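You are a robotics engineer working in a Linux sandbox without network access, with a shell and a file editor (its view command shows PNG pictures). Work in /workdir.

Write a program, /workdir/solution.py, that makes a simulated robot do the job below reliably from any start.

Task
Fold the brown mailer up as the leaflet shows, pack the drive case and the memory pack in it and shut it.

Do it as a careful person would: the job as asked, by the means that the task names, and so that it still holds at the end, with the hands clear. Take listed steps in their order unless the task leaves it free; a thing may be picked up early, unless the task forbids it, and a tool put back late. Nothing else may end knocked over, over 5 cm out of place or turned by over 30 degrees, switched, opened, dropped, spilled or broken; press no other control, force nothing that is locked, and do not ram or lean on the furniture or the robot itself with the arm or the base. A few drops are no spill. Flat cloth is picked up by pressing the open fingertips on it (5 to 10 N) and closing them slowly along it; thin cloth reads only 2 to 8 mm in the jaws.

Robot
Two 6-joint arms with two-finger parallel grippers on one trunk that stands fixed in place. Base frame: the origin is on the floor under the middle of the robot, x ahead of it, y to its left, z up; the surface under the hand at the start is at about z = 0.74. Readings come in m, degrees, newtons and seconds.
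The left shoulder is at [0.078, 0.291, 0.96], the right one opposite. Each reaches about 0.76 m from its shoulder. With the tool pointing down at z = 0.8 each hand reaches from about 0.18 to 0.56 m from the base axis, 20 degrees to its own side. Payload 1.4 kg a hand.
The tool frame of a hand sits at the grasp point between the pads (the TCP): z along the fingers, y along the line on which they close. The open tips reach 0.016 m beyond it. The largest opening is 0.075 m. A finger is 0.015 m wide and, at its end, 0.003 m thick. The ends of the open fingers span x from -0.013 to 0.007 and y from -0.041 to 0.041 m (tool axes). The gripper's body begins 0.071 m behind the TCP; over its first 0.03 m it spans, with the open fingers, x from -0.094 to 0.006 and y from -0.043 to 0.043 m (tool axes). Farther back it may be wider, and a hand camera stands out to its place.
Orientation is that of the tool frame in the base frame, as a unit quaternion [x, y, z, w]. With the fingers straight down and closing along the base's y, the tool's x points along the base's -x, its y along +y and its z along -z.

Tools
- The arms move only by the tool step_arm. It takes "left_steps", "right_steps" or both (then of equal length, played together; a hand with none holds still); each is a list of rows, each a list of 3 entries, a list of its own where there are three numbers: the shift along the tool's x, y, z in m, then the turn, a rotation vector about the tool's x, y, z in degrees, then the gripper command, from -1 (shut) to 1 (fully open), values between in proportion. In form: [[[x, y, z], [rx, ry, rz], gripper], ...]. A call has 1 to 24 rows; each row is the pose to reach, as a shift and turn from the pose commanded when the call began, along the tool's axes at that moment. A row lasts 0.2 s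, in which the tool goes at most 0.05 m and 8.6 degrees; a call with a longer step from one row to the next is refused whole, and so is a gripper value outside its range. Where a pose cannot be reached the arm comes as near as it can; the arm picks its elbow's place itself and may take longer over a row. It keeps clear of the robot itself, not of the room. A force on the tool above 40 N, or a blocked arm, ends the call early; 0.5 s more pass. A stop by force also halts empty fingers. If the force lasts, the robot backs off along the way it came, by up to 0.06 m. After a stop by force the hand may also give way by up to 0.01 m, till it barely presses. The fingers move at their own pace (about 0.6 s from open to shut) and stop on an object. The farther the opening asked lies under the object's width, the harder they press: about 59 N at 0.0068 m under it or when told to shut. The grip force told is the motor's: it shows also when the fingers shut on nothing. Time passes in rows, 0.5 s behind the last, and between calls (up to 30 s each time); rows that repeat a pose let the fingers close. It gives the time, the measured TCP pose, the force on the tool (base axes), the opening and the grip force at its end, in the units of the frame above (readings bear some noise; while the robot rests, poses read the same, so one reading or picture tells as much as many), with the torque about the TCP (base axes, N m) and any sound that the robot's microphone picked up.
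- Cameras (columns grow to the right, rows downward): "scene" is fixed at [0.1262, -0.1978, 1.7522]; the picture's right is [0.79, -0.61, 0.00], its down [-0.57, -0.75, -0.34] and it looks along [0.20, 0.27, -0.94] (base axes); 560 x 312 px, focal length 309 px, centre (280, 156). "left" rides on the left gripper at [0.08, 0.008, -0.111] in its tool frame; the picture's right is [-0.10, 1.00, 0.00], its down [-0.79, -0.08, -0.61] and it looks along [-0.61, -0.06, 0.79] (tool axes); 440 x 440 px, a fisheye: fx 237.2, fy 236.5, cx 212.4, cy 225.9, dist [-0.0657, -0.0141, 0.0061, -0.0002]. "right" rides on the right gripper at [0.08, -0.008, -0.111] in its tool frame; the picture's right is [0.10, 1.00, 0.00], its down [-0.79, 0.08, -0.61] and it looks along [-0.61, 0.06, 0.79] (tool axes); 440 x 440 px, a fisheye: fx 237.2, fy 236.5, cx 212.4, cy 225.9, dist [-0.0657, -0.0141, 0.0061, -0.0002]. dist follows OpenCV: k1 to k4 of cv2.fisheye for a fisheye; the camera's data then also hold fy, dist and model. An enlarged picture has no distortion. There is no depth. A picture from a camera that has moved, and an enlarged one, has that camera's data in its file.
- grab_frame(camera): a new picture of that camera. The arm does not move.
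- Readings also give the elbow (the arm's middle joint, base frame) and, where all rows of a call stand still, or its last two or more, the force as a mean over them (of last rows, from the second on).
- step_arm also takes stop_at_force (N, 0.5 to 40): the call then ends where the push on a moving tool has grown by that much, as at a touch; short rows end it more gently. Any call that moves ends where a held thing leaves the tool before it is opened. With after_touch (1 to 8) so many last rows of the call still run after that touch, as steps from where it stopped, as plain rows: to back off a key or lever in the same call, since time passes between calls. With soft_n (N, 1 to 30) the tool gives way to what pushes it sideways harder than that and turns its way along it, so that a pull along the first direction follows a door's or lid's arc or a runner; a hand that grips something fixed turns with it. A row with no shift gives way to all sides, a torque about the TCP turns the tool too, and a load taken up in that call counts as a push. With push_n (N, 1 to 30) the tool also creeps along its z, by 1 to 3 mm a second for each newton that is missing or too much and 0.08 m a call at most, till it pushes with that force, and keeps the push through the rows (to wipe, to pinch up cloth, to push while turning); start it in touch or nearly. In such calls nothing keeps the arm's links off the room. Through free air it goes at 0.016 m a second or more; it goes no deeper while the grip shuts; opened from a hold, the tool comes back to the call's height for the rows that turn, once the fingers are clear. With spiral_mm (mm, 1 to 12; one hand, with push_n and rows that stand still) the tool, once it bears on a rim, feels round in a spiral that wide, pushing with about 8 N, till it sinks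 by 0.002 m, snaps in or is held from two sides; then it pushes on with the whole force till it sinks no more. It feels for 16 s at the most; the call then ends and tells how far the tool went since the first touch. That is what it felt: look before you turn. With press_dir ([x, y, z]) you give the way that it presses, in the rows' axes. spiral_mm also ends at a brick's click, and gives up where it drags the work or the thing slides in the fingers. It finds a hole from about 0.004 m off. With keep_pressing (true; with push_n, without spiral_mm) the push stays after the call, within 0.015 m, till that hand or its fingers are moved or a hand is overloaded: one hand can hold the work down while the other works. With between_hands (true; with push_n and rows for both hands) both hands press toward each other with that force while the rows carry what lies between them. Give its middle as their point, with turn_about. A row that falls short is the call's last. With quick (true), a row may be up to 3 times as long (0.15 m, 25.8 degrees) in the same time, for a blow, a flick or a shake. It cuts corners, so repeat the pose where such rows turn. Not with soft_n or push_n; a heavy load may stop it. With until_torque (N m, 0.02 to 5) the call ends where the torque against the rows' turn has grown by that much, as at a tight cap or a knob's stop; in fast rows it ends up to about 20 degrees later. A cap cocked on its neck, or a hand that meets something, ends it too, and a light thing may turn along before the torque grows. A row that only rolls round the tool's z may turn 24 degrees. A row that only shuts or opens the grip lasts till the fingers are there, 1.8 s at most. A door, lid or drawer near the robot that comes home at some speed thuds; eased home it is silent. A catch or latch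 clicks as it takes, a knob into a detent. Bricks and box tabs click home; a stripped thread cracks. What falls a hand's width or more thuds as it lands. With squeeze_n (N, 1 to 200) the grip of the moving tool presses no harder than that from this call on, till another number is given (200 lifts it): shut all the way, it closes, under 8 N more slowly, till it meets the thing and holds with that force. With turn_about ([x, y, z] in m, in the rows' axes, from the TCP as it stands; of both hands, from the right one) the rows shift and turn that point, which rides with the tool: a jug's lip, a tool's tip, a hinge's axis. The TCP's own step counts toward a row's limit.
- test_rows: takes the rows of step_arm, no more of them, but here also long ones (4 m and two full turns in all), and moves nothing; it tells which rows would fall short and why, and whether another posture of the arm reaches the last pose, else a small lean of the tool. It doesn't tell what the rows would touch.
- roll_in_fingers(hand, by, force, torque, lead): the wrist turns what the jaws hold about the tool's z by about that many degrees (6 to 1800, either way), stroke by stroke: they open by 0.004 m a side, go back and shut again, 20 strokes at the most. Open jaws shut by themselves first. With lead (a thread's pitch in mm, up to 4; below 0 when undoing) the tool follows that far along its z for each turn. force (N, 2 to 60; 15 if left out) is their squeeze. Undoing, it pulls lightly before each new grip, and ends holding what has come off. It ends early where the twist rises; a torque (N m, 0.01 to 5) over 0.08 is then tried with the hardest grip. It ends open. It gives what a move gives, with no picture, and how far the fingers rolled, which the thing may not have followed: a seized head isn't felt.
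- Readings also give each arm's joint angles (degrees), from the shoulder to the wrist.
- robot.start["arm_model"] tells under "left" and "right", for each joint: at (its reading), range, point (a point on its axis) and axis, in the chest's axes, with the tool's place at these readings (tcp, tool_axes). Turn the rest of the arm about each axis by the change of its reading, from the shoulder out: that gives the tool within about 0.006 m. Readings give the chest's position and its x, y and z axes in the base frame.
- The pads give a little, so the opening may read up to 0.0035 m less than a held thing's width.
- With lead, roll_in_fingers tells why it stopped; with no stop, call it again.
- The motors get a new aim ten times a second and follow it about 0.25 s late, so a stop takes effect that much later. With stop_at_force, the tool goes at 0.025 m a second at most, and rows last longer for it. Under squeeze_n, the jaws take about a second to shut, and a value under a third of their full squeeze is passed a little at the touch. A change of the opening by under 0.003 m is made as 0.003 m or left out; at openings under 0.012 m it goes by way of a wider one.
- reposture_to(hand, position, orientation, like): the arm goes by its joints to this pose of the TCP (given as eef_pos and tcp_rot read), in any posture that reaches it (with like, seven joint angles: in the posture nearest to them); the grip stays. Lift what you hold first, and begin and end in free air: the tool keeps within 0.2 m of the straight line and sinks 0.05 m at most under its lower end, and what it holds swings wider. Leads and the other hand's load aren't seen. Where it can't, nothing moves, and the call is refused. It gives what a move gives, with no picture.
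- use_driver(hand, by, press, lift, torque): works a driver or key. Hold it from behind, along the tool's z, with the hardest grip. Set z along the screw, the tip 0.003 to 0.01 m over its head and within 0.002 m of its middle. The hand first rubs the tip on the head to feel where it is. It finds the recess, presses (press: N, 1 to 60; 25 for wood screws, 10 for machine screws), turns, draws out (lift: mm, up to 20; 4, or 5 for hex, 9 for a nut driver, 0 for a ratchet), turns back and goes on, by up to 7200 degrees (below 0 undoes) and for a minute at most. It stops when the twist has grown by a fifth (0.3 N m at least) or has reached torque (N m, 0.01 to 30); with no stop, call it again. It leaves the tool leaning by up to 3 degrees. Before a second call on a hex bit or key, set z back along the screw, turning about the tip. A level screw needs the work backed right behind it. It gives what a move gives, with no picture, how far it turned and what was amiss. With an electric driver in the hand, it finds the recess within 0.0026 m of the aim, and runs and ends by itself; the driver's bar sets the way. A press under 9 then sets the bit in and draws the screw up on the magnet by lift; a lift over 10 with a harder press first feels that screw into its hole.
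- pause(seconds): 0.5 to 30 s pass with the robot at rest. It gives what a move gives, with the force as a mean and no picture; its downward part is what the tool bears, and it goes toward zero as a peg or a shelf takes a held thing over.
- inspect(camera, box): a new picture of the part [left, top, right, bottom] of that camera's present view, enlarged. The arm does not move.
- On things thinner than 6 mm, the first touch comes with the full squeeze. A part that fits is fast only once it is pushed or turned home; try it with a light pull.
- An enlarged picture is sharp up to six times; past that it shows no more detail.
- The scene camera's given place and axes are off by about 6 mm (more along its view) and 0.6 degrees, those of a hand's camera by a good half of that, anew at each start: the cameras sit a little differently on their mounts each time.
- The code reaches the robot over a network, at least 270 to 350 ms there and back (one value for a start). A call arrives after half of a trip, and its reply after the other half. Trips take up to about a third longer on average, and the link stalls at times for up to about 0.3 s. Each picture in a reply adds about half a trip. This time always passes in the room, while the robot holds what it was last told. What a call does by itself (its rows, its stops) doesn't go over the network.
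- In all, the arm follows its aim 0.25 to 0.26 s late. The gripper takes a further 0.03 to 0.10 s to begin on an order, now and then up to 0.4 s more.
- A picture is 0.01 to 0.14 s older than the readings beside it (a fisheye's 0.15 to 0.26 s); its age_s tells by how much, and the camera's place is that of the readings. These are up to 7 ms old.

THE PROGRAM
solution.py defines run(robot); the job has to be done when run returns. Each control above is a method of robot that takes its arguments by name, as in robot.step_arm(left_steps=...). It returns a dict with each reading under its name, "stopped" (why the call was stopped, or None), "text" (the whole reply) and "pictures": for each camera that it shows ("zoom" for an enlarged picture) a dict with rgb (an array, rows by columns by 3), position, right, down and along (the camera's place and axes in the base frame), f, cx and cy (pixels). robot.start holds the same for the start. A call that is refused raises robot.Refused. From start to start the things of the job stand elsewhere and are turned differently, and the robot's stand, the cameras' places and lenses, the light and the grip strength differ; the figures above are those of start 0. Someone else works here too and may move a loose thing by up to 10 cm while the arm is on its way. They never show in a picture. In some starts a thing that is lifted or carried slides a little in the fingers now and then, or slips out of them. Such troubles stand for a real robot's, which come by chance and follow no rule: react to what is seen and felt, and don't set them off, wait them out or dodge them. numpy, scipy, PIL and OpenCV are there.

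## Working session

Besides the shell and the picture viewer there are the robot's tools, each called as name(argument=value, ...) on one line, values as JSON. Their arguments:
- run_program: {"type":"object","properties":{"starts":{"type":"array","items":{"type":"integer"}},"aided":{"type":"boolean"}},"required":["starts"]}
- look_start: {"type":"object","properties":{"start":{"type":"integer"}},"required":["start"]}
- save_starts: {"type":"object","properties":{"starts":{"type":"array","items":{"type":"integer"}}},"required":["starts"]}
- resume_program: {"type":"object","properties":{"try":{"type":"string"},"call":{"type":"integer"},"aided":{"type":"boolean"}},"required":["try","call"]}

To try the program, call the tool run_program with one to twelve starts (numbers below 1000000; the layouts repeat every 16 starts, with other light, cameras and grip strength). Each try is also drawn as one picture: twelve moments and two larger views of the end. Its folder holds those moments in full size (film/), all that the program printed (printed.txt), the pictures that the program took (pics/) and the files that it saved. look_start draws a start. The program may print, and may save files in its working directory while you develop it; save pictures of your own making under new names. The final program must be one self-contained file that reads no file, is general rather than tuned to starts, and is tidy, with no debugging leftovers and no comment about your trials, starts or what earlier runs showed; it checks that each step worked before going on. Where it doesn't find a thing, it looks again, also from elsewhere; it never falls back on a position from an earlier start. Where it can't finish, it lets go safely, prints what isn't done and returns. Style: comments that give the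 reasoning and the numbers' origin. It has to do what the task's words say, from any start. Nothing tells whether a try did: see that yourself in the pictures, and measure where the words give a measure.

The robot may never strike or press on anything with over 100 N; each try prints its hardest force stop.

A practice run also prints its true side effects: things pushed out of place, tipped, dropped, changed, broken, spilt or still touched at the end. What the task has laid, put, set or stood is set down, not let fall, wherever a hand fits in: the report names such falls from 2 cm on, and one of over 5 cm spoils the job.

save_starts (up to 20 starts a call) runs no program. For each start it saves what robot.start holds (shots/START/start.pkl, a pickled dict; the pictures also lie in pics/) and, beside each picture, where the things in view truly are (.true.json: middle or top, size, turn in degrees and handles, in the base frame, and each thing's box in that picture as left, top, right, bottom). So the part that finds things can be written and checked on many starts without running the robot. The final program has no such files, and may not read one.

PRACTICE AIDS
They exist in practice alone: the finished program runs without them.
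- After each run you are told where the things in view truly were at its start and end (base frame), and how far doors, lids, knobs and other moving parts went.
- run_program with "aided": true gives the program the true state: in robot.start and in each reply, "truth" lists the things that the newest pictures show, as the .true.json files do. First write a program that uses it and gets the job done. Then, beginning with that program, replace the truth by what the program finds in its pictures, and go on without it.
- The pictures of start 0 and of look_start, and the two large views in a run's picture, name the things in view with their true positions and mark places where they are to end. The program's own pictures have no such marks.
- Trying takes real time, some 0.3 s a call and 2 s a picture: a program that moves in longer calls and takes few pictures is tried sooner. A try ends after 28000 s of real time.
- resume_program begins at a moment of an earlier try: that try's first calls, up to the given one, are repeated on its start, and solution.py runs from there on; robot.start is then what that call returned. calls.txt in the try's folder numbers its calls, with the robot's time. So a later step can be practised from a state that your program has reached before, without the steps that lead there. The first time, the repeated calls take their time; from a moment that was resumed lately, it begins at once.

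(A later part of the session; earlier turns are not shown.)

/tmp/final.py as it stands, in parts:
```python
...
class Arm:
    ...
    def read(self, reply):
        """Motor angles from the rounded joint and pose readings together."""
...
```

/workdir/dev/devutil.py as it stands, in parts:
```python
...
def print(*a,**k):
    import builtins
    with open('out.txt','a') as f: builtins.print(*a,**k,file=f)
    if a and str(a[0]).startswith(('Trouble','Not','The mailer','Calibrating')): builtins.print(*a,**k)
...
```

```bash
cd /workdir && cp -r dev/src dev/src_103; sed -n '/--- close_sideR/,/--- pack_memory/p' runs/103_start229/out.txt | cut -c1-170; echo; python3 - <<'EOF'
import glob,re
for f in sorted(glob.glob('runs/10[23]_*/out.txt')+glob.glob('runs/097_*/out.txt')):
    t=open(f).read()
    if '--- press_home' not in t: continue
    pre,rest=t.split('--- press_home'); ph,post=rest.split('--- pack_memory')
    last=lambda s,k:(re.findall(k+r'=(\d+)',s) or ['-'])[-1]
    ov=re.findall(r'over ([\d.]+) \[([^\]]*)\]',ph); ri=re.findall(r'ridge \[([^\]]*)\] \[([^\]]*)\]',ph)
    o=' | '.join(f"{s} {last(pre,'top'+s)}>{last(pre+ph,'top'+s)}>{last(t,'top'+s)} mid {a[0]} y {a[1].split()[1]}>{b[0].split()[1]} z {b[0].split()[2]} F {' '.join(b[1].split()[1:])}" for s,a,b in zip('RL',ov,ri))
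    print(f[14:17],o)
EOF
```

```text
--- close_sideR t=530 call 251
L22 Job.close_side+15 [422.    1.6   0.3] err [ 1.  -0.1  0.3] outerR:29(+2) q 0.85 | outerR=27 topR=9 innerR=8
L23 Job.close_side+18 [421.5   1.8   0.2] err [ 0.5 -0.2  0.2] outerR:89(-1) q 0.91 | feR=90 beR=90 outerR=90 topR=1 innerR=1
   up [-30.8 -91.9  81.2] [ 0. -0.  1.] topR=4
   0 [-36.3 -85.5  78.2] [ 3. -7.  0.] topR=17 innerR=9
   3 [-36.8 -79.8  75.6] [ 2. -4.  3.] topR=38
   6 [-38.  -75.   69.5] [-1. -2.  5.] topR=66
   9 [-37.  -74.3  60. ] [ 1. -1.  5.] topR=99
   12 [-37.5 -70.3  55.4] [-3. -3.  7.] innerR=15
   15 [-35.9 -73.7  49. ] [-2. -2.  6.] innerR=40
   18 [-34.2 -74.8  46.1] [-1. -1.  5.] innerR=48
   deep [-24.2 -93.6  16.2] [0. 1. 3.] innerR=56
   shut 8.3 [-22.6 -86.7  16.5] [1. 4. 2.] topR=69 innerR=112
   1 [-21.9 -87.4  16.2] [ 1.  2. 18.] topR=73 innerR=107
   2 [-21.7 -87.3  15.7] [ 0.  4. 18.] topR=76 innerR=104
heard: click, click
   4 [-23.7 -88.3  14.3] [ 1.  3. 16.] topR=80 innerR=100
--- press_home t=582 call 280
   over 87.8 [-22.5 -88.7  75.7] [-1.  0. -1.] 
   ridge [-24.8 -88.4  63.4] [ 1.  1. 22.] 
   deep [ -30.6 -103.3    9.9] [-0. -1.  1.] 
   shut 8.5 [-28.  -87.2  10.5] [1. 3. 1.] 
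   over 91.0 [-22.9  90.7  74.9] [ 2. -2. -1.] 
   ridge [-23.   87.4  65. ] [ 1. -1. 22.] front=89 topL=94 innerL=87
L24 Job.press_home+10 [422.8   0.5   0.3] err [ 0.8 -0.5  0.2] lid:2(+1) outerL:89(-0) outerR:88(-1) q 0.88 | 
--- pack_memory t=634 call 306

128 R 80>91>91 mid 87.2 y -87.4>-85.1 z 65.1 F -0. 21. | L 79>89>89 mid 92.9 y 90.>91.2 z 64.1 F 0. 20.
131 R 79>92>92 mid 87.4 y -87.7>-84.5 z 64.5 F -1. 23. | L 80>93>93 mid 90.3 y 89.2>87.6 z 61.4 F -1. 21.
133 R 79>89>89 mid 87.0 y -85.4>-84.6 z 64. F 1. 22. | L 80>95>95 mid 92.0 y 89.9>88.6 z 63.7 F -2. 22.
134 R 80>93>93 mid 86.0 y -83.5>-82.6 z 65.4 F 1. 20. | L 80>92>92 mid 90.5 y 89.2>86.8 z 63.9 F -0. 22.
136 R 79>91>94 mid 88.0 y -88.8>-87.1 z 64.4 F 0. 21. | L 81>92>92 mid 91.1 y 90.>89.6 z 65.9 F 0. 23.
137 R 80>91>91 mid 86.6 y -86.9>-81.7 z 64.7 F 2. 22. | L 80>87>87 mid 91.8 y 92.6>90.8 z 64.4 F -1. 22.
138 R 80>91>91 mid 86.8 y -86.9>-83.3 z 64. F 0. 22. | L 80>94>94 mid 90.3 y 89.1>87.7 z 65.2 F 0. 24.
139 R 80>93>93 mid 87.9 y -87.4>-84.4 z 63. F -0. 21. | L 81>95>95 mid 90.6 y 88.5>88. z 64.7 F -1. 22.
141 R 79>91>91 mid 88.3 y -90.4>-86.3 z 63.7 F 1. 20. | L 80>94>94 mid 90.6 y 89.5>87.7 z 65. F -0. 23.
142 R 78>92>92 mid 86.4 y -84.5>-83.9 z 63.3 F 0. 21. | L 80>95>95 mid 92.2 y 90.6>89.1 z 65.9 F -0. 22.
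143 R 78>89>89 mid 87.4 y -89.5>-87.2 z 65.3 F -0. 23. | L 80>94>94 mid 91.5 y 89.>89.2 z 65.2 F -1. 22.
129 R 80>92>92 mid 84.8 y -83.5>-83.4 z 66.2 F 0. 22. | L 80>95>95 mid 92.5 y 91.6>90.2 z 64.1 F -1. 22.
202 R 80>92>92 mid 87.4 y -83.7>-83.8 z 63.4 F -0. 20. | L 80>94>94 mid 89.4 y 88.2>86.1 z 65. F 1. 22.
203 R 80>92>92 mid 86.9 y -85.8>-83.2 z 63. F -0. 20. | L 80>94>94 mid 91.2 y 90.3>89.8 z 64.3 F 0. 23.
204 R 78>91>91 mid 85.6 y -83.4>-81.2 z 62.9 F 2. 19. | L 80>95>95 mid 92.1 y 89.9>87.6 z 64.9 F -0. 20.
205 R 81>93>93 mid 87.9 y -88.1>-84.9 z 64.6 F -0. 21. | L 80>94>94 mid 90.6 y 89.3>88.3 z 64.7 F 1. 22.
212 R 80>93>93 mid 86.7 y -85.7>-84.3 z 63. F 1. 22. | L 80>86>86 mid 91.2 y 90.1>90.6 z 63.3 F -0. 24.
227 R 80>92>92 mid 86.7 y -86.3>-83.7 z 64.3 F -0. 21. | L 80>92>92 mid 91.2 y 89.4>87.5 z 61.7 F -2. 20.
230 R 81>92>92 mid 86.4 y -85.8>-83.6 z 65.5 F -0. 22. | L 80>95>95 mid 90.8 y 90.>86. z 63.4 F -0. 22.
247 R 78>88>88 mid 88.0 y -88.2>-88.4 z 62. F 1. 21. | L 80>93>93 mid 90.1 y 88.1>86.1 z 65.3 F -2. 21.
254 R 79>93>93 mid 86.8 y -86.2>-84.8 z 64.3 F -0. 20. | L 80>94>94 mid 91.8 y 92.8>88.9 z 66. F 0. 23.
274 R 80>91>91 mid 85.7 y -85.6>-83.9 z 65.6 F -0. 22. | L 78>95>95 mid 89.6 y 88.6>83.7 z 61.7 F -2. 20.
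201 R 80>93>93 mid 86.4 y -85.6>-81.9 z 64. F -0. 21. | L 79>95>95 mid 90.9 y 88.3>88.4 z 64.5 F -1. 21.
207 R 80>93>93 mid 87.8 y -88.3>-84.3 z 64.7 F -0. 22. | L 80>94>94 mid 90.2 y 88.3>87. z 66.5 F -0. 23.
208 R 80>93>93 mid 87.3 y -86.3>-83.6 z 63.3 F 0. 20. | L 80>95>95 mid 91.3 y 89.3>87.7 z 63.6 F -1. 21.
210 R 80>92>92 mid 86.4 y -85.2>-83.1 z 66.4 F -1. 22. | L 79>95>95 mid 87.9 y 85.2>83.4 z 60.7 F -1. 20.
211 R 80>92>92 mid 86.6 y -85.1>-83.4 z 64.9 F 0. 20. | L 78>95>95 mid 91.2 y 91.1>87.3 z 62.3 F -1. 21.
213 R 80>89>89 mid 87.3 y -86.7>-87.2 z 63.3 F -0. 22. | L 80>88>88 mid 90.4 y 90.8>88.8 z 63.4 F -1. 21.
216 R 78>93>93 mid 88.7 y -87.6>-85.8 z 64.4 F 1. 22. | L 79>94>94 mid 90.8 y 90.3>87.6 z 66.4 F -0. 24.
219 R 78>90>90 mid 86.9 y -85.2>-83.6 z 62.6 F -0. 22. | L 80>92>92 mid 92.2 y 91.4>90.2 z 64.7 F -1. 22.
220 R 80>91>91 mid 88.4 y -87.1>-85.3 z 61.9 F -1. 20. | L 79>94>94 mid 91.3 y 88.8>88.4 z 62.2 F 0. 22.
228 R 80>92>92 mid 87.1 y -85.4>-83.8 z 64.2 F 0. 21. | L 80>95>95 mid 91.2 y 88.1>86.7 z 63. F -2. 21.
229 R 80>80>80 mid 87.8 y -88.7>-88.4 z 63.4 F 1. 22. | L 80>94>94 mid 91.0 y 90.7>87.4 z 65. F -1. 22.
232 R 79>87>87 mid 89.2 y -87.7>-89. z 64.5 F 1. 22. | L 80>87>87 mid 91.0 y 88.7>88. z 67.4 F 0. 23.
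```

```bash
cd /workdir && sed -n '/--- pack_memory/,/--- fold_flap/p' runs/103_start213/out.txt | cut -c1-150; sed -n '/--- make_room/,/--- crease/p' runs/103_start201/out.txt | cut -c1-150
```

```text
--- pack_memory t=605 call 291
over memory pack [ 492.9 -403.3   39. ] 0.7 [1.  0.5 0.2]
   memory pack 42.8 [  67.9 -402.6    3.7] [ 0. -0.  2.] 
L25 Job.put+16 [421.9  -0.6   0.4] err [-1.1 -0.6  0.2]  q 0.87 | 
   over [  0.5 -31.   25.8] [ 0. -0. -2.] 
   down [  1.3 -29.4   5.4] [-1. -1.  5.] 
L26 Job.lies_inside+4 [424.   -5.4   0.7] err [-0.1 -0.8 -0.1]  q 0.87 | 
  in box memory pack [  1.6 -51.8  -0.6] 0.751 0
  in box drive case [ 92.1 355.2 169.4] 0.748 0
inside [ -0.6 -50.   -0.5] 0.71 [-1.9  0.2  0.3]
--- pack_drive t=680 call 331
over drive case [510.9 351.7  -9.5] 0.8 [-2.  -0.5  0.7]
   drive case 37.8 [ 88.9 356.4  -0.9] [-1. -0.  1.] 
L27 Job.put+16 [422.7  -5.2   0.9] err [-1.3 -0.5  0.3]  q 0.83 | 
   over [11.  30.3 28.4] [ 0.  0. -2.] 
   low [10.7 29.7 26.1] [-1.  0. 10.] 
Trouble in packing the drive case: the drive case does not go down beside the pack.
  TROUBLE at ['pack_drive'] call 358
   down [ 92.  357.   13.7] [1. 1. 9.] 
L28 Job.lies_inside+4 [422.8   7.6  -0.6] err [-0.2  0.5  0.3]  q 0.86 | 
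  in box memory pack [  1.7 -49.4  -0.5] 0.751 0
  in box drive case [ 85.9 348.4 170.5] 0.748 0
inside [ -1.7 -63.7  34.5] 0.33 [ -92.5 -408.3   44.1]
search drive case [664.2 360.1  72. ] 0.29
search drive case [488.5 350.2 -13. ] 0.27
search drive case [511.5 339.8 -11.5] 0.53
search drive case [507.7 349.6 -10.5] 0.67
over drive case [511.6 351.2 -10. ] 0.79 [-1.4 -0.9  0.2]
   drive case 37.8 [ 81.6 343.8  -1.1] [-3.  0.  1.] 
L29 Job.put+16 [421.8   7.2  -0.2] err [-1.2 -0.   0.6]  q 0.81 | 
   over [ 8.5 32.  27.9] [-3.  1. -1.] 
   low [ 6.2 34.4 11.8] [-0.  0.  3.] 
   down [ 9.  27.8 11.4] [-2.  3.  4.] 
L30 Job.lies_inside+4 [422.8   7.6  -0.6] err [-0.2  0.4  0.3]  q 0.85 | back=89
  in box memory pack [  1.6 -51.8  -0.3] 0.751 0
  in box drive case [ 8.7 24.3 90.7] 0.751 0
inside [ 6.8 22.6 90. ] 0.78 [-2.3 -1.3 -0.4]
--- fold_flap t=840 call 421
--- make_room t=83 call 45
search memory pack [ 315.8 -467.8  -20.3] 0.73
search drive case [691.5 256.  -66. ] 0.6
shift memory pack [ 315.8 -467.8  -20.3] [ 320. -464.   70.]
over memory pack [ 317.5 -466.3  -16.9] 0.8 [1.9 0.1 0.2]
   memory pack 43.2 [ 225.4 -293.5    2.5] [-1.  1.  4.] 
   down [ 224.5 -289.3    2.4] [ 0. -0.  5.] 
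Trouble in making room round the mailer: there is no room to put the drive case aside.
  TROUBLE at ['make_room', 'clear_away', 'shift'] call 61
search memory pack [ 738.4 -492.4  -49.5] 0.44
search memory pack [403.2 234.3  14. ] 0.51
search memory pack [ 318.  -462.6   70. ] 0.82
search drive case [398.8 250.5  45.5] 0.34
search drive case [413.4 234.   14. ] 0.74
shift drive case [413.4 234.   14. ] [308. 292. -10.]
over drive case [414.4 232.   14. ] 0.77 [-0.4 -1.4  0.1]
   drive case 37.6 [-142.4  308.7    0.5] [ 1. -0.  0.] 
   down [-266.4  286.     0.3] [-2. -1.  6.] 
--- crease t=170 call 90
```

```bash
cd /workdir; wc -l dev/src/*; cat dev/src/74_sides.py
```

```text
   144 dev/src/10_geom.py
   175 dev/src/20_arm.py
   106 dev/src/30_view.py
   200 dev/src/40_mailer.py
   141 dev/src/44_survey.py
   121 dev/src/46_fit.py
   187 dev/src/50_rig.py
   118 dev/src/55_free.py
   117 dev/src/60_calib.py
   146 dev/src/70_work.py
   272 dev/src/72_walls.py
   237 dev/src/74_sides.py
   235 dev/src/77_pack.py
   291 dev/src/78_lid.py
    53 dev/src/80_run.py
  2543 total
# ------------------------------------------------------------------ ears and side walls

class Sides(Work):
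    """Leaflet, steps 3 to 5, first on the left and then on the right."""

    def pinch_front(self, side):
        """Take the standing front wall from above; that holds the mailer and keeps the wall up.

        It is held 3 degrees short of upright: 1 degree past it, the side's inner wall lands on its edge.
        """
        T = self.box.hand(side, (-56.6, 57, 40), -90, 31, -90, roll=3)
        over = T @ pose(-60 * Z)
        self.rig.move({self.arm[side]: self.reach(side, over, grip_for(56)) + [over] + stroke(over, T, 12)
                       + [(T, NO_LOAD, SHUT)] * 6})
        self.pinched(side, "the front wall")

    def ear_finger(self, wall, side, deg, clear=0.0):
        """Shut fingers against the outside of an ear that is folded by `deg`."""
        ear, along = (wall + " ear", side), np.interp(deg, (85, 125), (126, 133))
        # Past a right angle the push would lay the back wall over, so by then the finger is low down.
        spot = (-82 if wall == "front" else np.interp(deg, (50, 115), (80, 70)), side * along, -4 - clear)
        at = apply(self.box.panel_poses({ear: deg}, np.eye(4))[ear], spot) * (1, side, 1)
        if wall == "front":
            return self.box.hand(side, at, -85, 46, -80)
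        return self.box.hand(side, at, np.interp(deg, (0, 118, 146), (-12, 32, 46)), 50,
                             np.interp(deg, (0, 118, 146), (-100, -56, -42)))

    def fold_ear(self, wall, side, top):
        rig, arm = self.rig, self.arm[side]
        now = self.box.fold[wall + " ear", side]

        def push(deg):
            T, ahead = (self.ear_finger(wall, side, deg, c) for c in (0, -1))
            return T, 1.6 * (ahead - T)[:3, 3]

        first = self.ear_finger(wall, side, now, 14)
        before = shifted(first, self.way(side, (0, 45, 35)))
        rig.move({arm: self.reach(side, before, SHUT) + stroke(before, first, 15)})
        rig.move({arm: [push(a) for a in steps(now, top, 8)] + [push(top)]})
        self.dwell(5)
        note(self, arm, 'dwelt')  # dbg
        path = [self.ear_finger(wall, side, a) for a in steps(top, 75, 12)]
        rig.move({arm: path + stroke(path[-1], shifted(path[-1], self.way(side, (0, 65, 55))), 20)})

    def nudge_lid(self, side):
        """Push the lid upright by a wing, so that the back wall stands as steep as it can."""
        def at(deg, v=108):
            u, z = polar(123, deg)
            return self.box.hand(side, (54 + u, v, z), 0, 55, -90)

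        first = self.box.fold["back"] - 15
        beside = at(first, 165)
        self.rig.move({self.arm[side]: self.reach(side, beside, SHUT) + stroke(beside, at(first), 20)
                       + [at(a) for a in (*steps(first, 93, 4), *steps(93, 77, 3))] + stroke(at(77), at(68, 165), 20)})

    def side_hand(self, side, v, z, opening, lean):
        """Fingers across a side wall, the end of the outer one's pad at (v, z)."""
        T = self.box.hand(side, (-22, v, z), 0, lean, -90, (0, opening / 2, TIP))
        tip = apply(T, (0, side * opening / 2, TIP))
        R = rot(self.way(1, -Y), np.interp(v, (105, 145), (18, 0)))     # keeps the motor off the lid
        return pose(tip - R @ tip, R) @ T

    def side_rows(self, side, rows):
        """Waypoints from rows of (v, z, opening, lean, push along v, push along z)."""
        return [(self.side_hand(side, *row[:4]), self.way(side, (0, *row[4:])), grip_for(row[2]))
                for row in rows]

    def get_under_side(self, side):
        """Slide the shut fingers along the table till they are under the outer wall."""
        first = self.side_hand(side, 238, 6, 0, 50)
        over = shifted(first, 60 * Z)
        self.rig.move({self.arm[side]: self.reach(side, over, SHUT) + stroke(over, first, 15) + self.side_rows(
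            side, [(v, 6, 0, 50, np.interp(v, (150, 180), (-2, 0)), 0) for v in steps(238, 150, 11)])})

    def raise_side(self, side):
        """Push the outer wall upright."""
        rows = []
        for a in steps(8, 92, 7):
            (v, z), (dv, dz) = polar(53, a), polar(1, a + 90)
            rows.append((93 + v - 4 * dv, 1.4 + z - 4 * dz, 0, 53, 2.5 * dv, 2.5 * dz))
        self.rig.move({self.arm[side]: self.side_rows(side, rows)})
        self.dwell(3)

    def roll_side(self, side):
        """One finger rolls the inner wall over the ears and down while the other keeps the outer up."""
        rig, arm = self.rig, self.arm[side]

        def by_inner(v, z, opening, lean, *push):
            dv, dz = polar(opening, -lean)
            return (v + dv, z + dz, opening, lean, *push)

        first = 86 + 0.65 * (self.box.fold["top", side] + self.box.fold["inner", side])
        v, z = polar(17, first)
        rig.move({arm: self.side_rows(side, [by_inner(*row, 55, -2, lift) for *row, lift in (
            (96, 60, 6, 1.3), (96, 68, 14, 1.3), (95, 74, 22, 1.3),
            (93 + v, 62.6 + z, 30, 1), (93 + v, 62.6 + z, 30, 0.5))])})
        note(self, arm, 'up', (0, -side * arm.opening / 2, TIP))  # dbg
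        over = []
        for a in steps(first, 215, 7):
            r, lean = np.interp(a, (first, 180), (17, 22)), np.interp(a, (120, 160, 215), (55, 40, 0))
            v, z = polar(r, a)
            opening = max(30 * (a < 170), (np.interp(a, (160, 190), (7, 0.5)) - v) / np.cos(lean * DEG))
            dv, dz = polar(np.interp(a - first, (0, 25), (2.5, 150 / r)), a + 88)
            over.append(by_inner(93 + v, 62.6 + z, opening, lean, min(dv, -1), dz))
        for i in range(0, len(over), 3):        # short calls let the soft arm keep up
            rig.move({arm: self.side_rows(side, over[i:i + 3])})
            note(self, arm, i, (0, -side * arm.opening / 2, TIP))  # dbg
        self.box.fold.update({("top", side): 55, ("inner", side): 45})      # if it were let go now

    def clamp_side(self, side):
        """Reach down both faces of the rolled wall and squeeze; gripped higher up, the tabs jam on the floor."""
        rig, arm = self.rig, self.arm[side]
        deep = self.side_hand(side, 95, 17, 32, 0)
        for force in (1.5, 3, 4.5):
            rig.move({arm: [(T, -force * Z, grip_for(32)) for T in stroke(arm.goal, deep, 6) + [deep] * 2]})
            note(self, arm, 'deep', (0, side * arm.opening / 2, TIP))  # dbg
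            rig.move({arm: [(self.side_hand(side, 95, 17, g, 0), -Z, SHUT) for g in (24, 15, 9, 9, 9)]})
            note(self, arm, f'shut {arm.opening}')  # dbg
            if 7 < arm.opening < 10.5:      # three layers of card
                return
        raise Failed("the side wall did not close round the ears")

    def click_tabs(self, side):
        """Push the inner wall down in a loosened grip, and rock it till its tabs find their slots."""
        rig, arm, heard = self.rig, self.arm[side], self.rig.clicks

        def rocked(deg, torque, force):
            T = self.side_hand(side, 95 + 0.8 * deg, 17, 9 + 0.8 * deg, -deg)
            return T, np.r_[-force * Z, torque * side * self.way(1, X)]

        rig.move({arm: [rocked(0, 0, f) for f in (0, 0, 5, 10, 15, 20)]}, squeeze_n=18)
        for deg, torque in ((1, 0.5), (2, 0.9), (4, 1.0), (6, 1.0), (9, 1.0)):
            rig.move({arm: [rocked(deg, torque, 20)] * 2})
            note(self, arm, deg)  # dbg
            if rig.clicks > heard:
                break
        rig.move({arm: [rocked(0, torque * f, 20 * f) for f in (0.7, 0.4, 0, 0)]})
        rig.move({arm: [arm.goal] * 2}, squeeze_n=200)

    def take_side(self, side):
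        """Take a finished side wall from above."""
        self.go(side, self.side_hand(side, 104, 88, 32, 0), grip_for(32))
        self.rig.move({self.arm[side]: [self.side_hand(side, 104, z, 32, 0) for z in steps(88, 45, 10)]})
        self.clamp_side(side)

    def secure(self, side):
        """Hold the mailer on the bench: the right hand by the front wall, the left by its finished side."""
        if self.holder is self.arm[side]:
            return
        if self.holder:             # the left hand has just closed its side and is still shut on it
            self.let_go(-side, 70)
        elif side < 0:
            self.stand_by(1)
            if self.again:
                self.review("front", ("outer", 1))
            self.pinch_front(side)
        else:
            self.review(("outer", -1))
            self.take_side(side)
        self.look({"front": 88, "back": 88})
        self.hold(side)
        self.carry(BENCH)
        self.press(side, 12.5 - 1.5 * side)
        self.review("back", ("back ear", -side), ("front ear", -side))

    def fold_ears(self, side):
        box = self.box
        self.secure(-side)
        for wall, top in (("back", 146), ("front", 134)):
            ear = wall + " ear", side
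            if box.fold[ear] < 60:      # an ear that the finger has kept hold of rests at 82 to 85 degrees
                self.fold_ear(wall, side, top)
                self.look({ear: 83, "back": 86})
                require(box.fold[ear] > 60, "an ear did not stay folded")

    def close_side(self, side):
        rig, box = self.rig, self.box
        self.secure(-side)
        if side > 0:
            self.nudge_lid(side)
            self.look({"back": 87, ("inner", side): box.fold["inner", side]})
            require(box.fold["back"] > 80, "the back wall has sunk back")
            self.get_under_side(side)
        else:                       # this side lies flat, so the mailer is tipped to let the finger under it
            flat = rig.left.goal
            high = self.tipped(np.array([0, 94, 0]), -12, 0) @ flat
            rig.move({rig.left: [flat] + stroke(flat, high, 12, 3)})
            self.get_under_side(side)
            rig.move({rig.left: stroke(high, flat, 12, 2)})
            self.press(1, 12)
            self.look({("outer", side): 28})
            require(box.fold["outer", side] > 12, "the finger did not get under the side")
        self.raise_side(side)
        self.look({("outer", side): 90})
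        require(box.fold["outer", side] > 75, "the side wall did not come up")
        heard = rig.clicks
        self.roll_side(side)
        for _ in range(3):
            self.clamp_side(side)
            self.click_tabs(side)
            if rig.clicks > heard:
                box.fold.update({(part, side): 90 for part in ("outer", "top", "inner")})
                return
        raise Failed("the tabs did not click")

    def press_ridge(self, side):
        """Let go of a side and press its ridge level, on the inner edge, 2 mm in from where the jaws had it.

        The tabs click when they are 1 mm in their slots; some 20 N take them in fully.
        """
        rig, arm = self.rig, self.arm[side]
        middle = side * apply(inv(self.box.frame) @ arm.loaded_pose(), TIP * Z)[1]
        over, T = (self.side_hand(side, middle - 2, z, 0, 0) for z in (76, 66))
        self.let_go(side, 75)
        rig.move({arm: [(arm.goal, NO_LOAD, SHUT)] * 3 + stroke(arm.goal, over, 6)})
        rig.settle(arm)
        note(self, arm, f'over {middle:.1f}')  # dbg
        rig.move({arm: stroke(over, T, 4) + [(T, -f * Z) for f in steps(0, 22, 3)]})
        self.dwell(3)
        note(self, arm, 'ridge')  # dbg
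        self.rise(side, 25)

    def press_home(self):
        """Each hand presses its ridge while the other keeps the mailer from tipping; then the sides must hold."""
        if not self.again:
            self.press_ridge(-1)
            self.take_side(-1)
            self.press_ridge(1)
            self.let_go(-1, 70)
        for side in self.arm:
            self.stand_by(side)
        upright = {("outer", side): 90 for side in self.arm}
        self.look({"lid": 0, **upright})
        require(all(self.box.fold[wall] > 80 for wall in upright), "a side has come open")
        self.box.fold.update(upright)
```

```bash
cd /workdir; cat dev/src/77_pack.py
```

```text
# ------------------------------------------------------------------ the things to pack

class Packing(Work):
    """Finds the two items, moves them out of the way of the folding, and lays them in the mailer."""

    def search(self, item):
        """Find the item anywhere on the table; if the scene camera does not show it, the hands look round."""
        rig, table = self.rig, self.table
        allowed = (table.inside > 0) & (table.leaflet > 10) & ~table.plan.cover(BLANK[:1], self.box.frame)
        for side, y in ((0, 0), (1, 300), (-1, 300), (1, 60), (-1, 60)):
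            if side:
                self.go(side, hand((340, side * y, 920), -15 * side), OPEN)
            view = rig.look(self.arm[side]) if side else rig.overview()
            place, score = item.find(view, table.plan, allowed)
            print('search', item.name, place, round(score, 2))  # dbg
            if score > 0.55:
                item.place = place
                return
            if side:
                self.stand_by(side)
        raise Failed(f"the {item.name} was not found")

    def grasp(self, item, place, leans):
        """The best way to take the item when it lies at `place`: (side, hand in the item's frame)."""
        things, options = self.things(item), []
        trees = cKDTree(things), cKDTree(things[things[:, 2] > TABLE + 8])      # flat card may be touched
        side = 1 if place[1] > 0 else -1
        arm = self.arm[side]
        for lean in leans:
            for turn in (0, 180):
                grasp = pose(R=rot(Z, turn)) @ hand(Z, 0, lean)
                T = on_table(*place) @ grasp
                room, to_tall = (tree.query(hand_points(T, item.size[1] + 16))[0].min() for tree in trees)
                lifts = (arm.angles_for(shifted(T, z * Z), arm.home) for z in (0, 30, 60))
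                # Near the arm's own foot the robot keeps 16 mm farther off its stand.
                if to_tall > 6 and all(miss < 0.3 and gap_to_stand(arm.chain(q)[0]) > 24 for q, miss in lifts):
                    options.append((min(room, 20) - abs(wrap(place[2] + turn + 15 * side)) / 10, side, grasp))
            if options:
                return max(options, key=lambda option: option[0])[1:]

    def pick(self, item, leans):
        """Take the item across its middle, after a last look from right above it."""
        rig = self.rig
        for _ in range(6):
            found = self.grasp(item, item.place, leans)
            require(found, f"no hand gets at the {item.name}")
            side, grasp = found
            arm, was = self.arm[side], item.place
            self.go(side, shifted(on_table(*was) @ grasp, 55 * Z), OPEN)
            view = rig.look(arm)
            place, score = item.find(view, Plan(was[:2], (170, 170), 2.0))
            dump_item(self, item, view, 'over')  # dbg
            print('over', item.name, place, round(score, 2), item_error(self, item, place))  # dbg
            if score < 0.55:
                self.stand_by(side)
                self.search(item)
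                continue
            item.place = np.r_[place[:2], was[2] + wrap(place[2] - was[2], 180)]
            if np.abs(item.place - was).max() < 10:
                break
        T = on_table(*item.place) @ grasp
        near, low = shifted(T, 25 * Z), shifted(T, 8 * Z)
        rig.move({arm: stroke(arm.goal, near, 12) + stroke(near, low, 7)})
        rig.settle(arm)
        rig.move({arm: stroke(low, T, 4)})
        for _ in range(4):      # a light grip shuts slowly
            before = arm.opening
            rig.move({arm: [(T, NO_LOAD, SHUT)] * 5}, squeeze_n=item.squeeze)
            if before - arm.opening < 0.5:
                break
        note(self, arm, f'{item.name} {arm.opening}')  # dbg
        rig.carrying, item.in_hand = (side, item, T), apply(inv(T), item.points())
        self.holds(side, item)
        rig.move({arm: stroke(T, shifted(T, 18 * Z), 9)})
        return side, grasp

    def holds(self, side, item):
        require(abs(self.arm[side].opening - item.size[1]) < 4, f"the {item.name} is not in the fingers")

    def way_with(self, side, item, T):
        """The way to T through free air with the item in hand."""
        self.holds(side, item)
        return free_way(self.rig, self.arm[side], T, self.things(item), item.in_hand, 12)

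    def lay_on_table(self, side, item, T):
        self.rig.move({self.arm[side]: self.way_with(side, item, shifted(T, 15 * Z))})
        self.set_down(side, item, T)
        self.stand_by(side)

    def back_off(self):
        """An item that is still in the fingers goes back to where it was taken from."""
        if self.rig.carrying:
            with suppress(Failed):
                self.lay_on_table(*self.rig.carrying)
        super().back_off()

    def set_down(self, side, item, T, clear=42):
        """Lower the item till it bears on what is under it, let go and rise clear of it."""
        rig, arm = self.rig, self.arm[side]
        self.holds(side, item)
        rig.move({arm: stroke(arm.goal, T, 5) + [(T, -1.5 * Z)] * 2})
        note(self, arm, 'down')  # dbg
        rig.carrying, loose = None, grip_for(item.size[1] + 7)
        rig.move({arm: [(T, NO_LOAD, loose)] * 4 + stroke(T, shifted(T, clear * Z), 8)})

    def shift(self, item, taken):
        """Put the item on the nearest free spot of the table outside the cells `taken`."""
        table, plan = self.table, self.table.plan
        for other in self.items:
            if other is not item and other.packed is None:
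                taken = taken | plan.cover([other.outline], on_table(*other.place))
        room = np.minimum(np.minimum(plan.distance(taken), table.leaflet - 30) - item.size[0] / 2, table.inside - 24)
        cost = np.linalg.norm(plan.xy - item.place[:2], axis=2) + 25 * np.maximum(15 - room, 0)
        cost[plan.xy[..., 1] * item.place[1] < 0] = np.inf
        spots = plan.xy[::3, ::3].reshape(-1, 2)[cost[::3, ::3].argsort(None)[:40]]
        places = (np.r_[xy, -turn * np.sign(xy[1])] for xy in spots for turn in (10, 70))
        place = next((p for p in places if all(self.grasp(item, p, [lean]) for lean in (5, item.lean))), None)
        require(place is not None, f"there is no room to put the {item.name} aside")
        print('shift', item.name, item.place, place)  # dbg
        side, grasp = self.pick(item, (item.lean, 15, 30, 0))
        if grasp[0, 0] > 0:     # taken the other way round
            place[2] += 180
        self.lay_on_table(side, item, on_table(*place) @ grasp)
        item.place = place

    def clear_away(self, frames):
        """Move the items off where the blank, on its way through `frames`, and low hands will come."""
        plan = self.table.plan
        taken = plan.cover([rectangle(180, 330, -260, -100), rectangle(-60, 45, 200, 290)], frames[-1])
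        taken |= plan.cover([rectangle(-90, 80, -225, 225), rectangle(-40, 55, -290, 290)], on_table(*BENCH))
        for F in frames:
            taken |= plan.cover(BLANK, F)
        for item in self.items:
            self.search(item)
        for item in self.items:
            if (self.table.at(plan.distance(taken), item.points()).min() < 12
                    or not self.grasp(item, item.place, [item.lean])):
                self.shift(item, taken)

    def in_box(self, item, side, *spot, turn=0.0):
        """The hand that has the item at a spot of the mailer; it leans away from the lid."""
        R = rot(-Y, item.roll) @ rot(Z, turn - item.turn * side)
        return self.box.frame @ pose(spot, R) @ hand(Z, 0, item.lean)

    def lies_inside(self, item, side, level=THICK):
        """Look into the mailer from above, and note where in it the item lies, if it does."""
        box = self.box
        self.go(side, box.hand(side, (-30, -35, 100), -90, 15, -90), OPEN)
        self.look()
        plan, view = Plan(box.place[:2], (130, 160), 2.0), self.rig.look(self.arm[side])
        # Only turns count at which it fits between front and back wall; so the pack cannot pass for the case.
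        turns = [box.place[2] + a for a in range(0, 180, 3) if np.abs(polar(1, a)) @ item.size[:2] < 103]
        place, score = item.find(view, plan, plan.cover([rectangle(-45, 45, -70, 70)], box.frame), level, turns)
        dump_item(self, item, view, 'inside'); in_box(self)  # dbg
        print('inside', place_of(inv(box.frame) @ on_table(*place)), round(score, 2), item_error(self, item, place))  # dbg
        if score > 0.42:        # walls and fingers hide a part of it
            item.place, item.packed = None, place_of(inv(box.frame) @ on_table(*place))
        self.stand_by(side)
        return item.packed is not None

    def fell_inside(self, item, level=THICK):
        """After a failure the item may be in the mailer all the same; if not, it is sought on the table."""
        if self.again and not self.lies_inside(item, 1 if self.again % 2 else -1, level):
            self.search(item)
        return item.packed is not None

    def put(self, item, u, v, z):
        """Carry the item to the mailer's side, over the wall and down to (u, v, z) in it."""
        rig = self.rig
        if not self.grasp(item, item.place, [item.lean]):       # it was moved, or has slipped, close to something
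            self.shift(item, self.table.plan.cover([rectangle(-90, 80, -190, 190)], self.box.frame))
        side, _ = self.pick(item, [item.lean])
        arm = self.arm[side]

        def through(path, *legs):
            for *spot, speed in legs:
                path += stroke(path[-1], self.in_box(item, side, *spot), speed)
            rig.move({arm: path})

        through(self.way_with(side, item, self.in_box(item, side, -20, 200 * side, 18)),
                (-20, 195 * side, 95, 24), (u - 10, 0.6 * v, 95, 24))
        self.holds(side, item)
        self.look()
        for legs in (((u - 5, 0.6 * v, 95, 12), (u, 0.6 * v, 74, 10)), ((u, 0.6 * v, 40, 10),), ((u, v, z, 6),)):
            through([arm.goal], *legs)
            rig.settle(arm)
        note(self, arm, 'over')  # dbg
        return side

    def pack_memory(self):
        """The memory pack goes crosswise to the end of the mailer that is nearer to it."""
        rig, box, item = self.rig, self.box, self.items[0]
        if self.fell_inside(item):
            return
        end = 1 if item.place[1] > 0 else -1
        side = self.put(item, 3, 28 * end, 28)
        self.set_down(side, item, self.in_box(item, side, 3, 28 * end, THICK))

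        # The open fingers have no room nearer to the wall, so they shut and push the pack on to 53 mm.
        # They are turned by the 6 degrees that their taper would otherwise turn the pack.
        def finger(v, z):
            return box.hand(end, (3, v, z), 6, 35, 6)

        arm, high = self.arm[side], finger(-7, 45)
        rig.move({arm: stroke(arm.goal, high, 12) + [(high, NO_LOAD, SHUT)] * 8})
        require(arm.opening < 5, "the fingers did not shut")
        rig.move({arm: stroke(high, finger(-7, 10), 8) + stroke(finger(-7, 10), finger(27, 10), 5)})
        rig.settle(arm)
        rig.move({arm: [finger(15, 10)] + stroke(finger(15, 10), shifted(finger(15, 90), self.way(1, -20 * X)), 20)})
        require(self.lies_inside(item, side), "the memory pack is not seen in the mailer")

    def pack_drive(self):
        """The drive case goes down lengthwise along the other end wall, clear of the pack.

        On the floor it is slid up to the pack, which leaves a wing 6 mm of room at either end.
        If the pack has not got to its end, the case is laid on top of it.
        """
        rig, (pack, item) = self.rig, self.items
        end = -1 if pack.packed[1] > 0 else 1
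        beside = abs(pack.packed[1]) - np.abs(polar(0.5, pack.packed[2])) @ pack.size[1::-1] > 18
        floor = THICK if beside else THICK + pack.size[2]
        if self.fell_inside(item, floor):
            return
        v, level = 22 * end if beside else np.clip(pack.packed[1], -26, 26), floor + item.size[1] / 2 * item.roll * DEG
        side = self.put(item, 11, 30 * end if beside else v, 28 if beside else 36)
        arm = self.arm[side]
        if beside:
            rig.move({arm: [self.in_box(item, side, 11, 33 * end, z) for z in (28, *steps(28, level + 2, 5))]})
            note(self, arm, 'low')  # dbg
            require(arm.tip()[2] < TABLE + level + 9, "the drive case does not go down beside the pack")
        self.set_down(side, item, self.in_box(item, side, 11, v, level), 24)
        rig.move({arm: stroke(arm.goal, arm.goal @ pose(-70 * Z), 20)})
        require(self.lies_inside(item, side, floor), "the drive case is not seen in the mailer")
```

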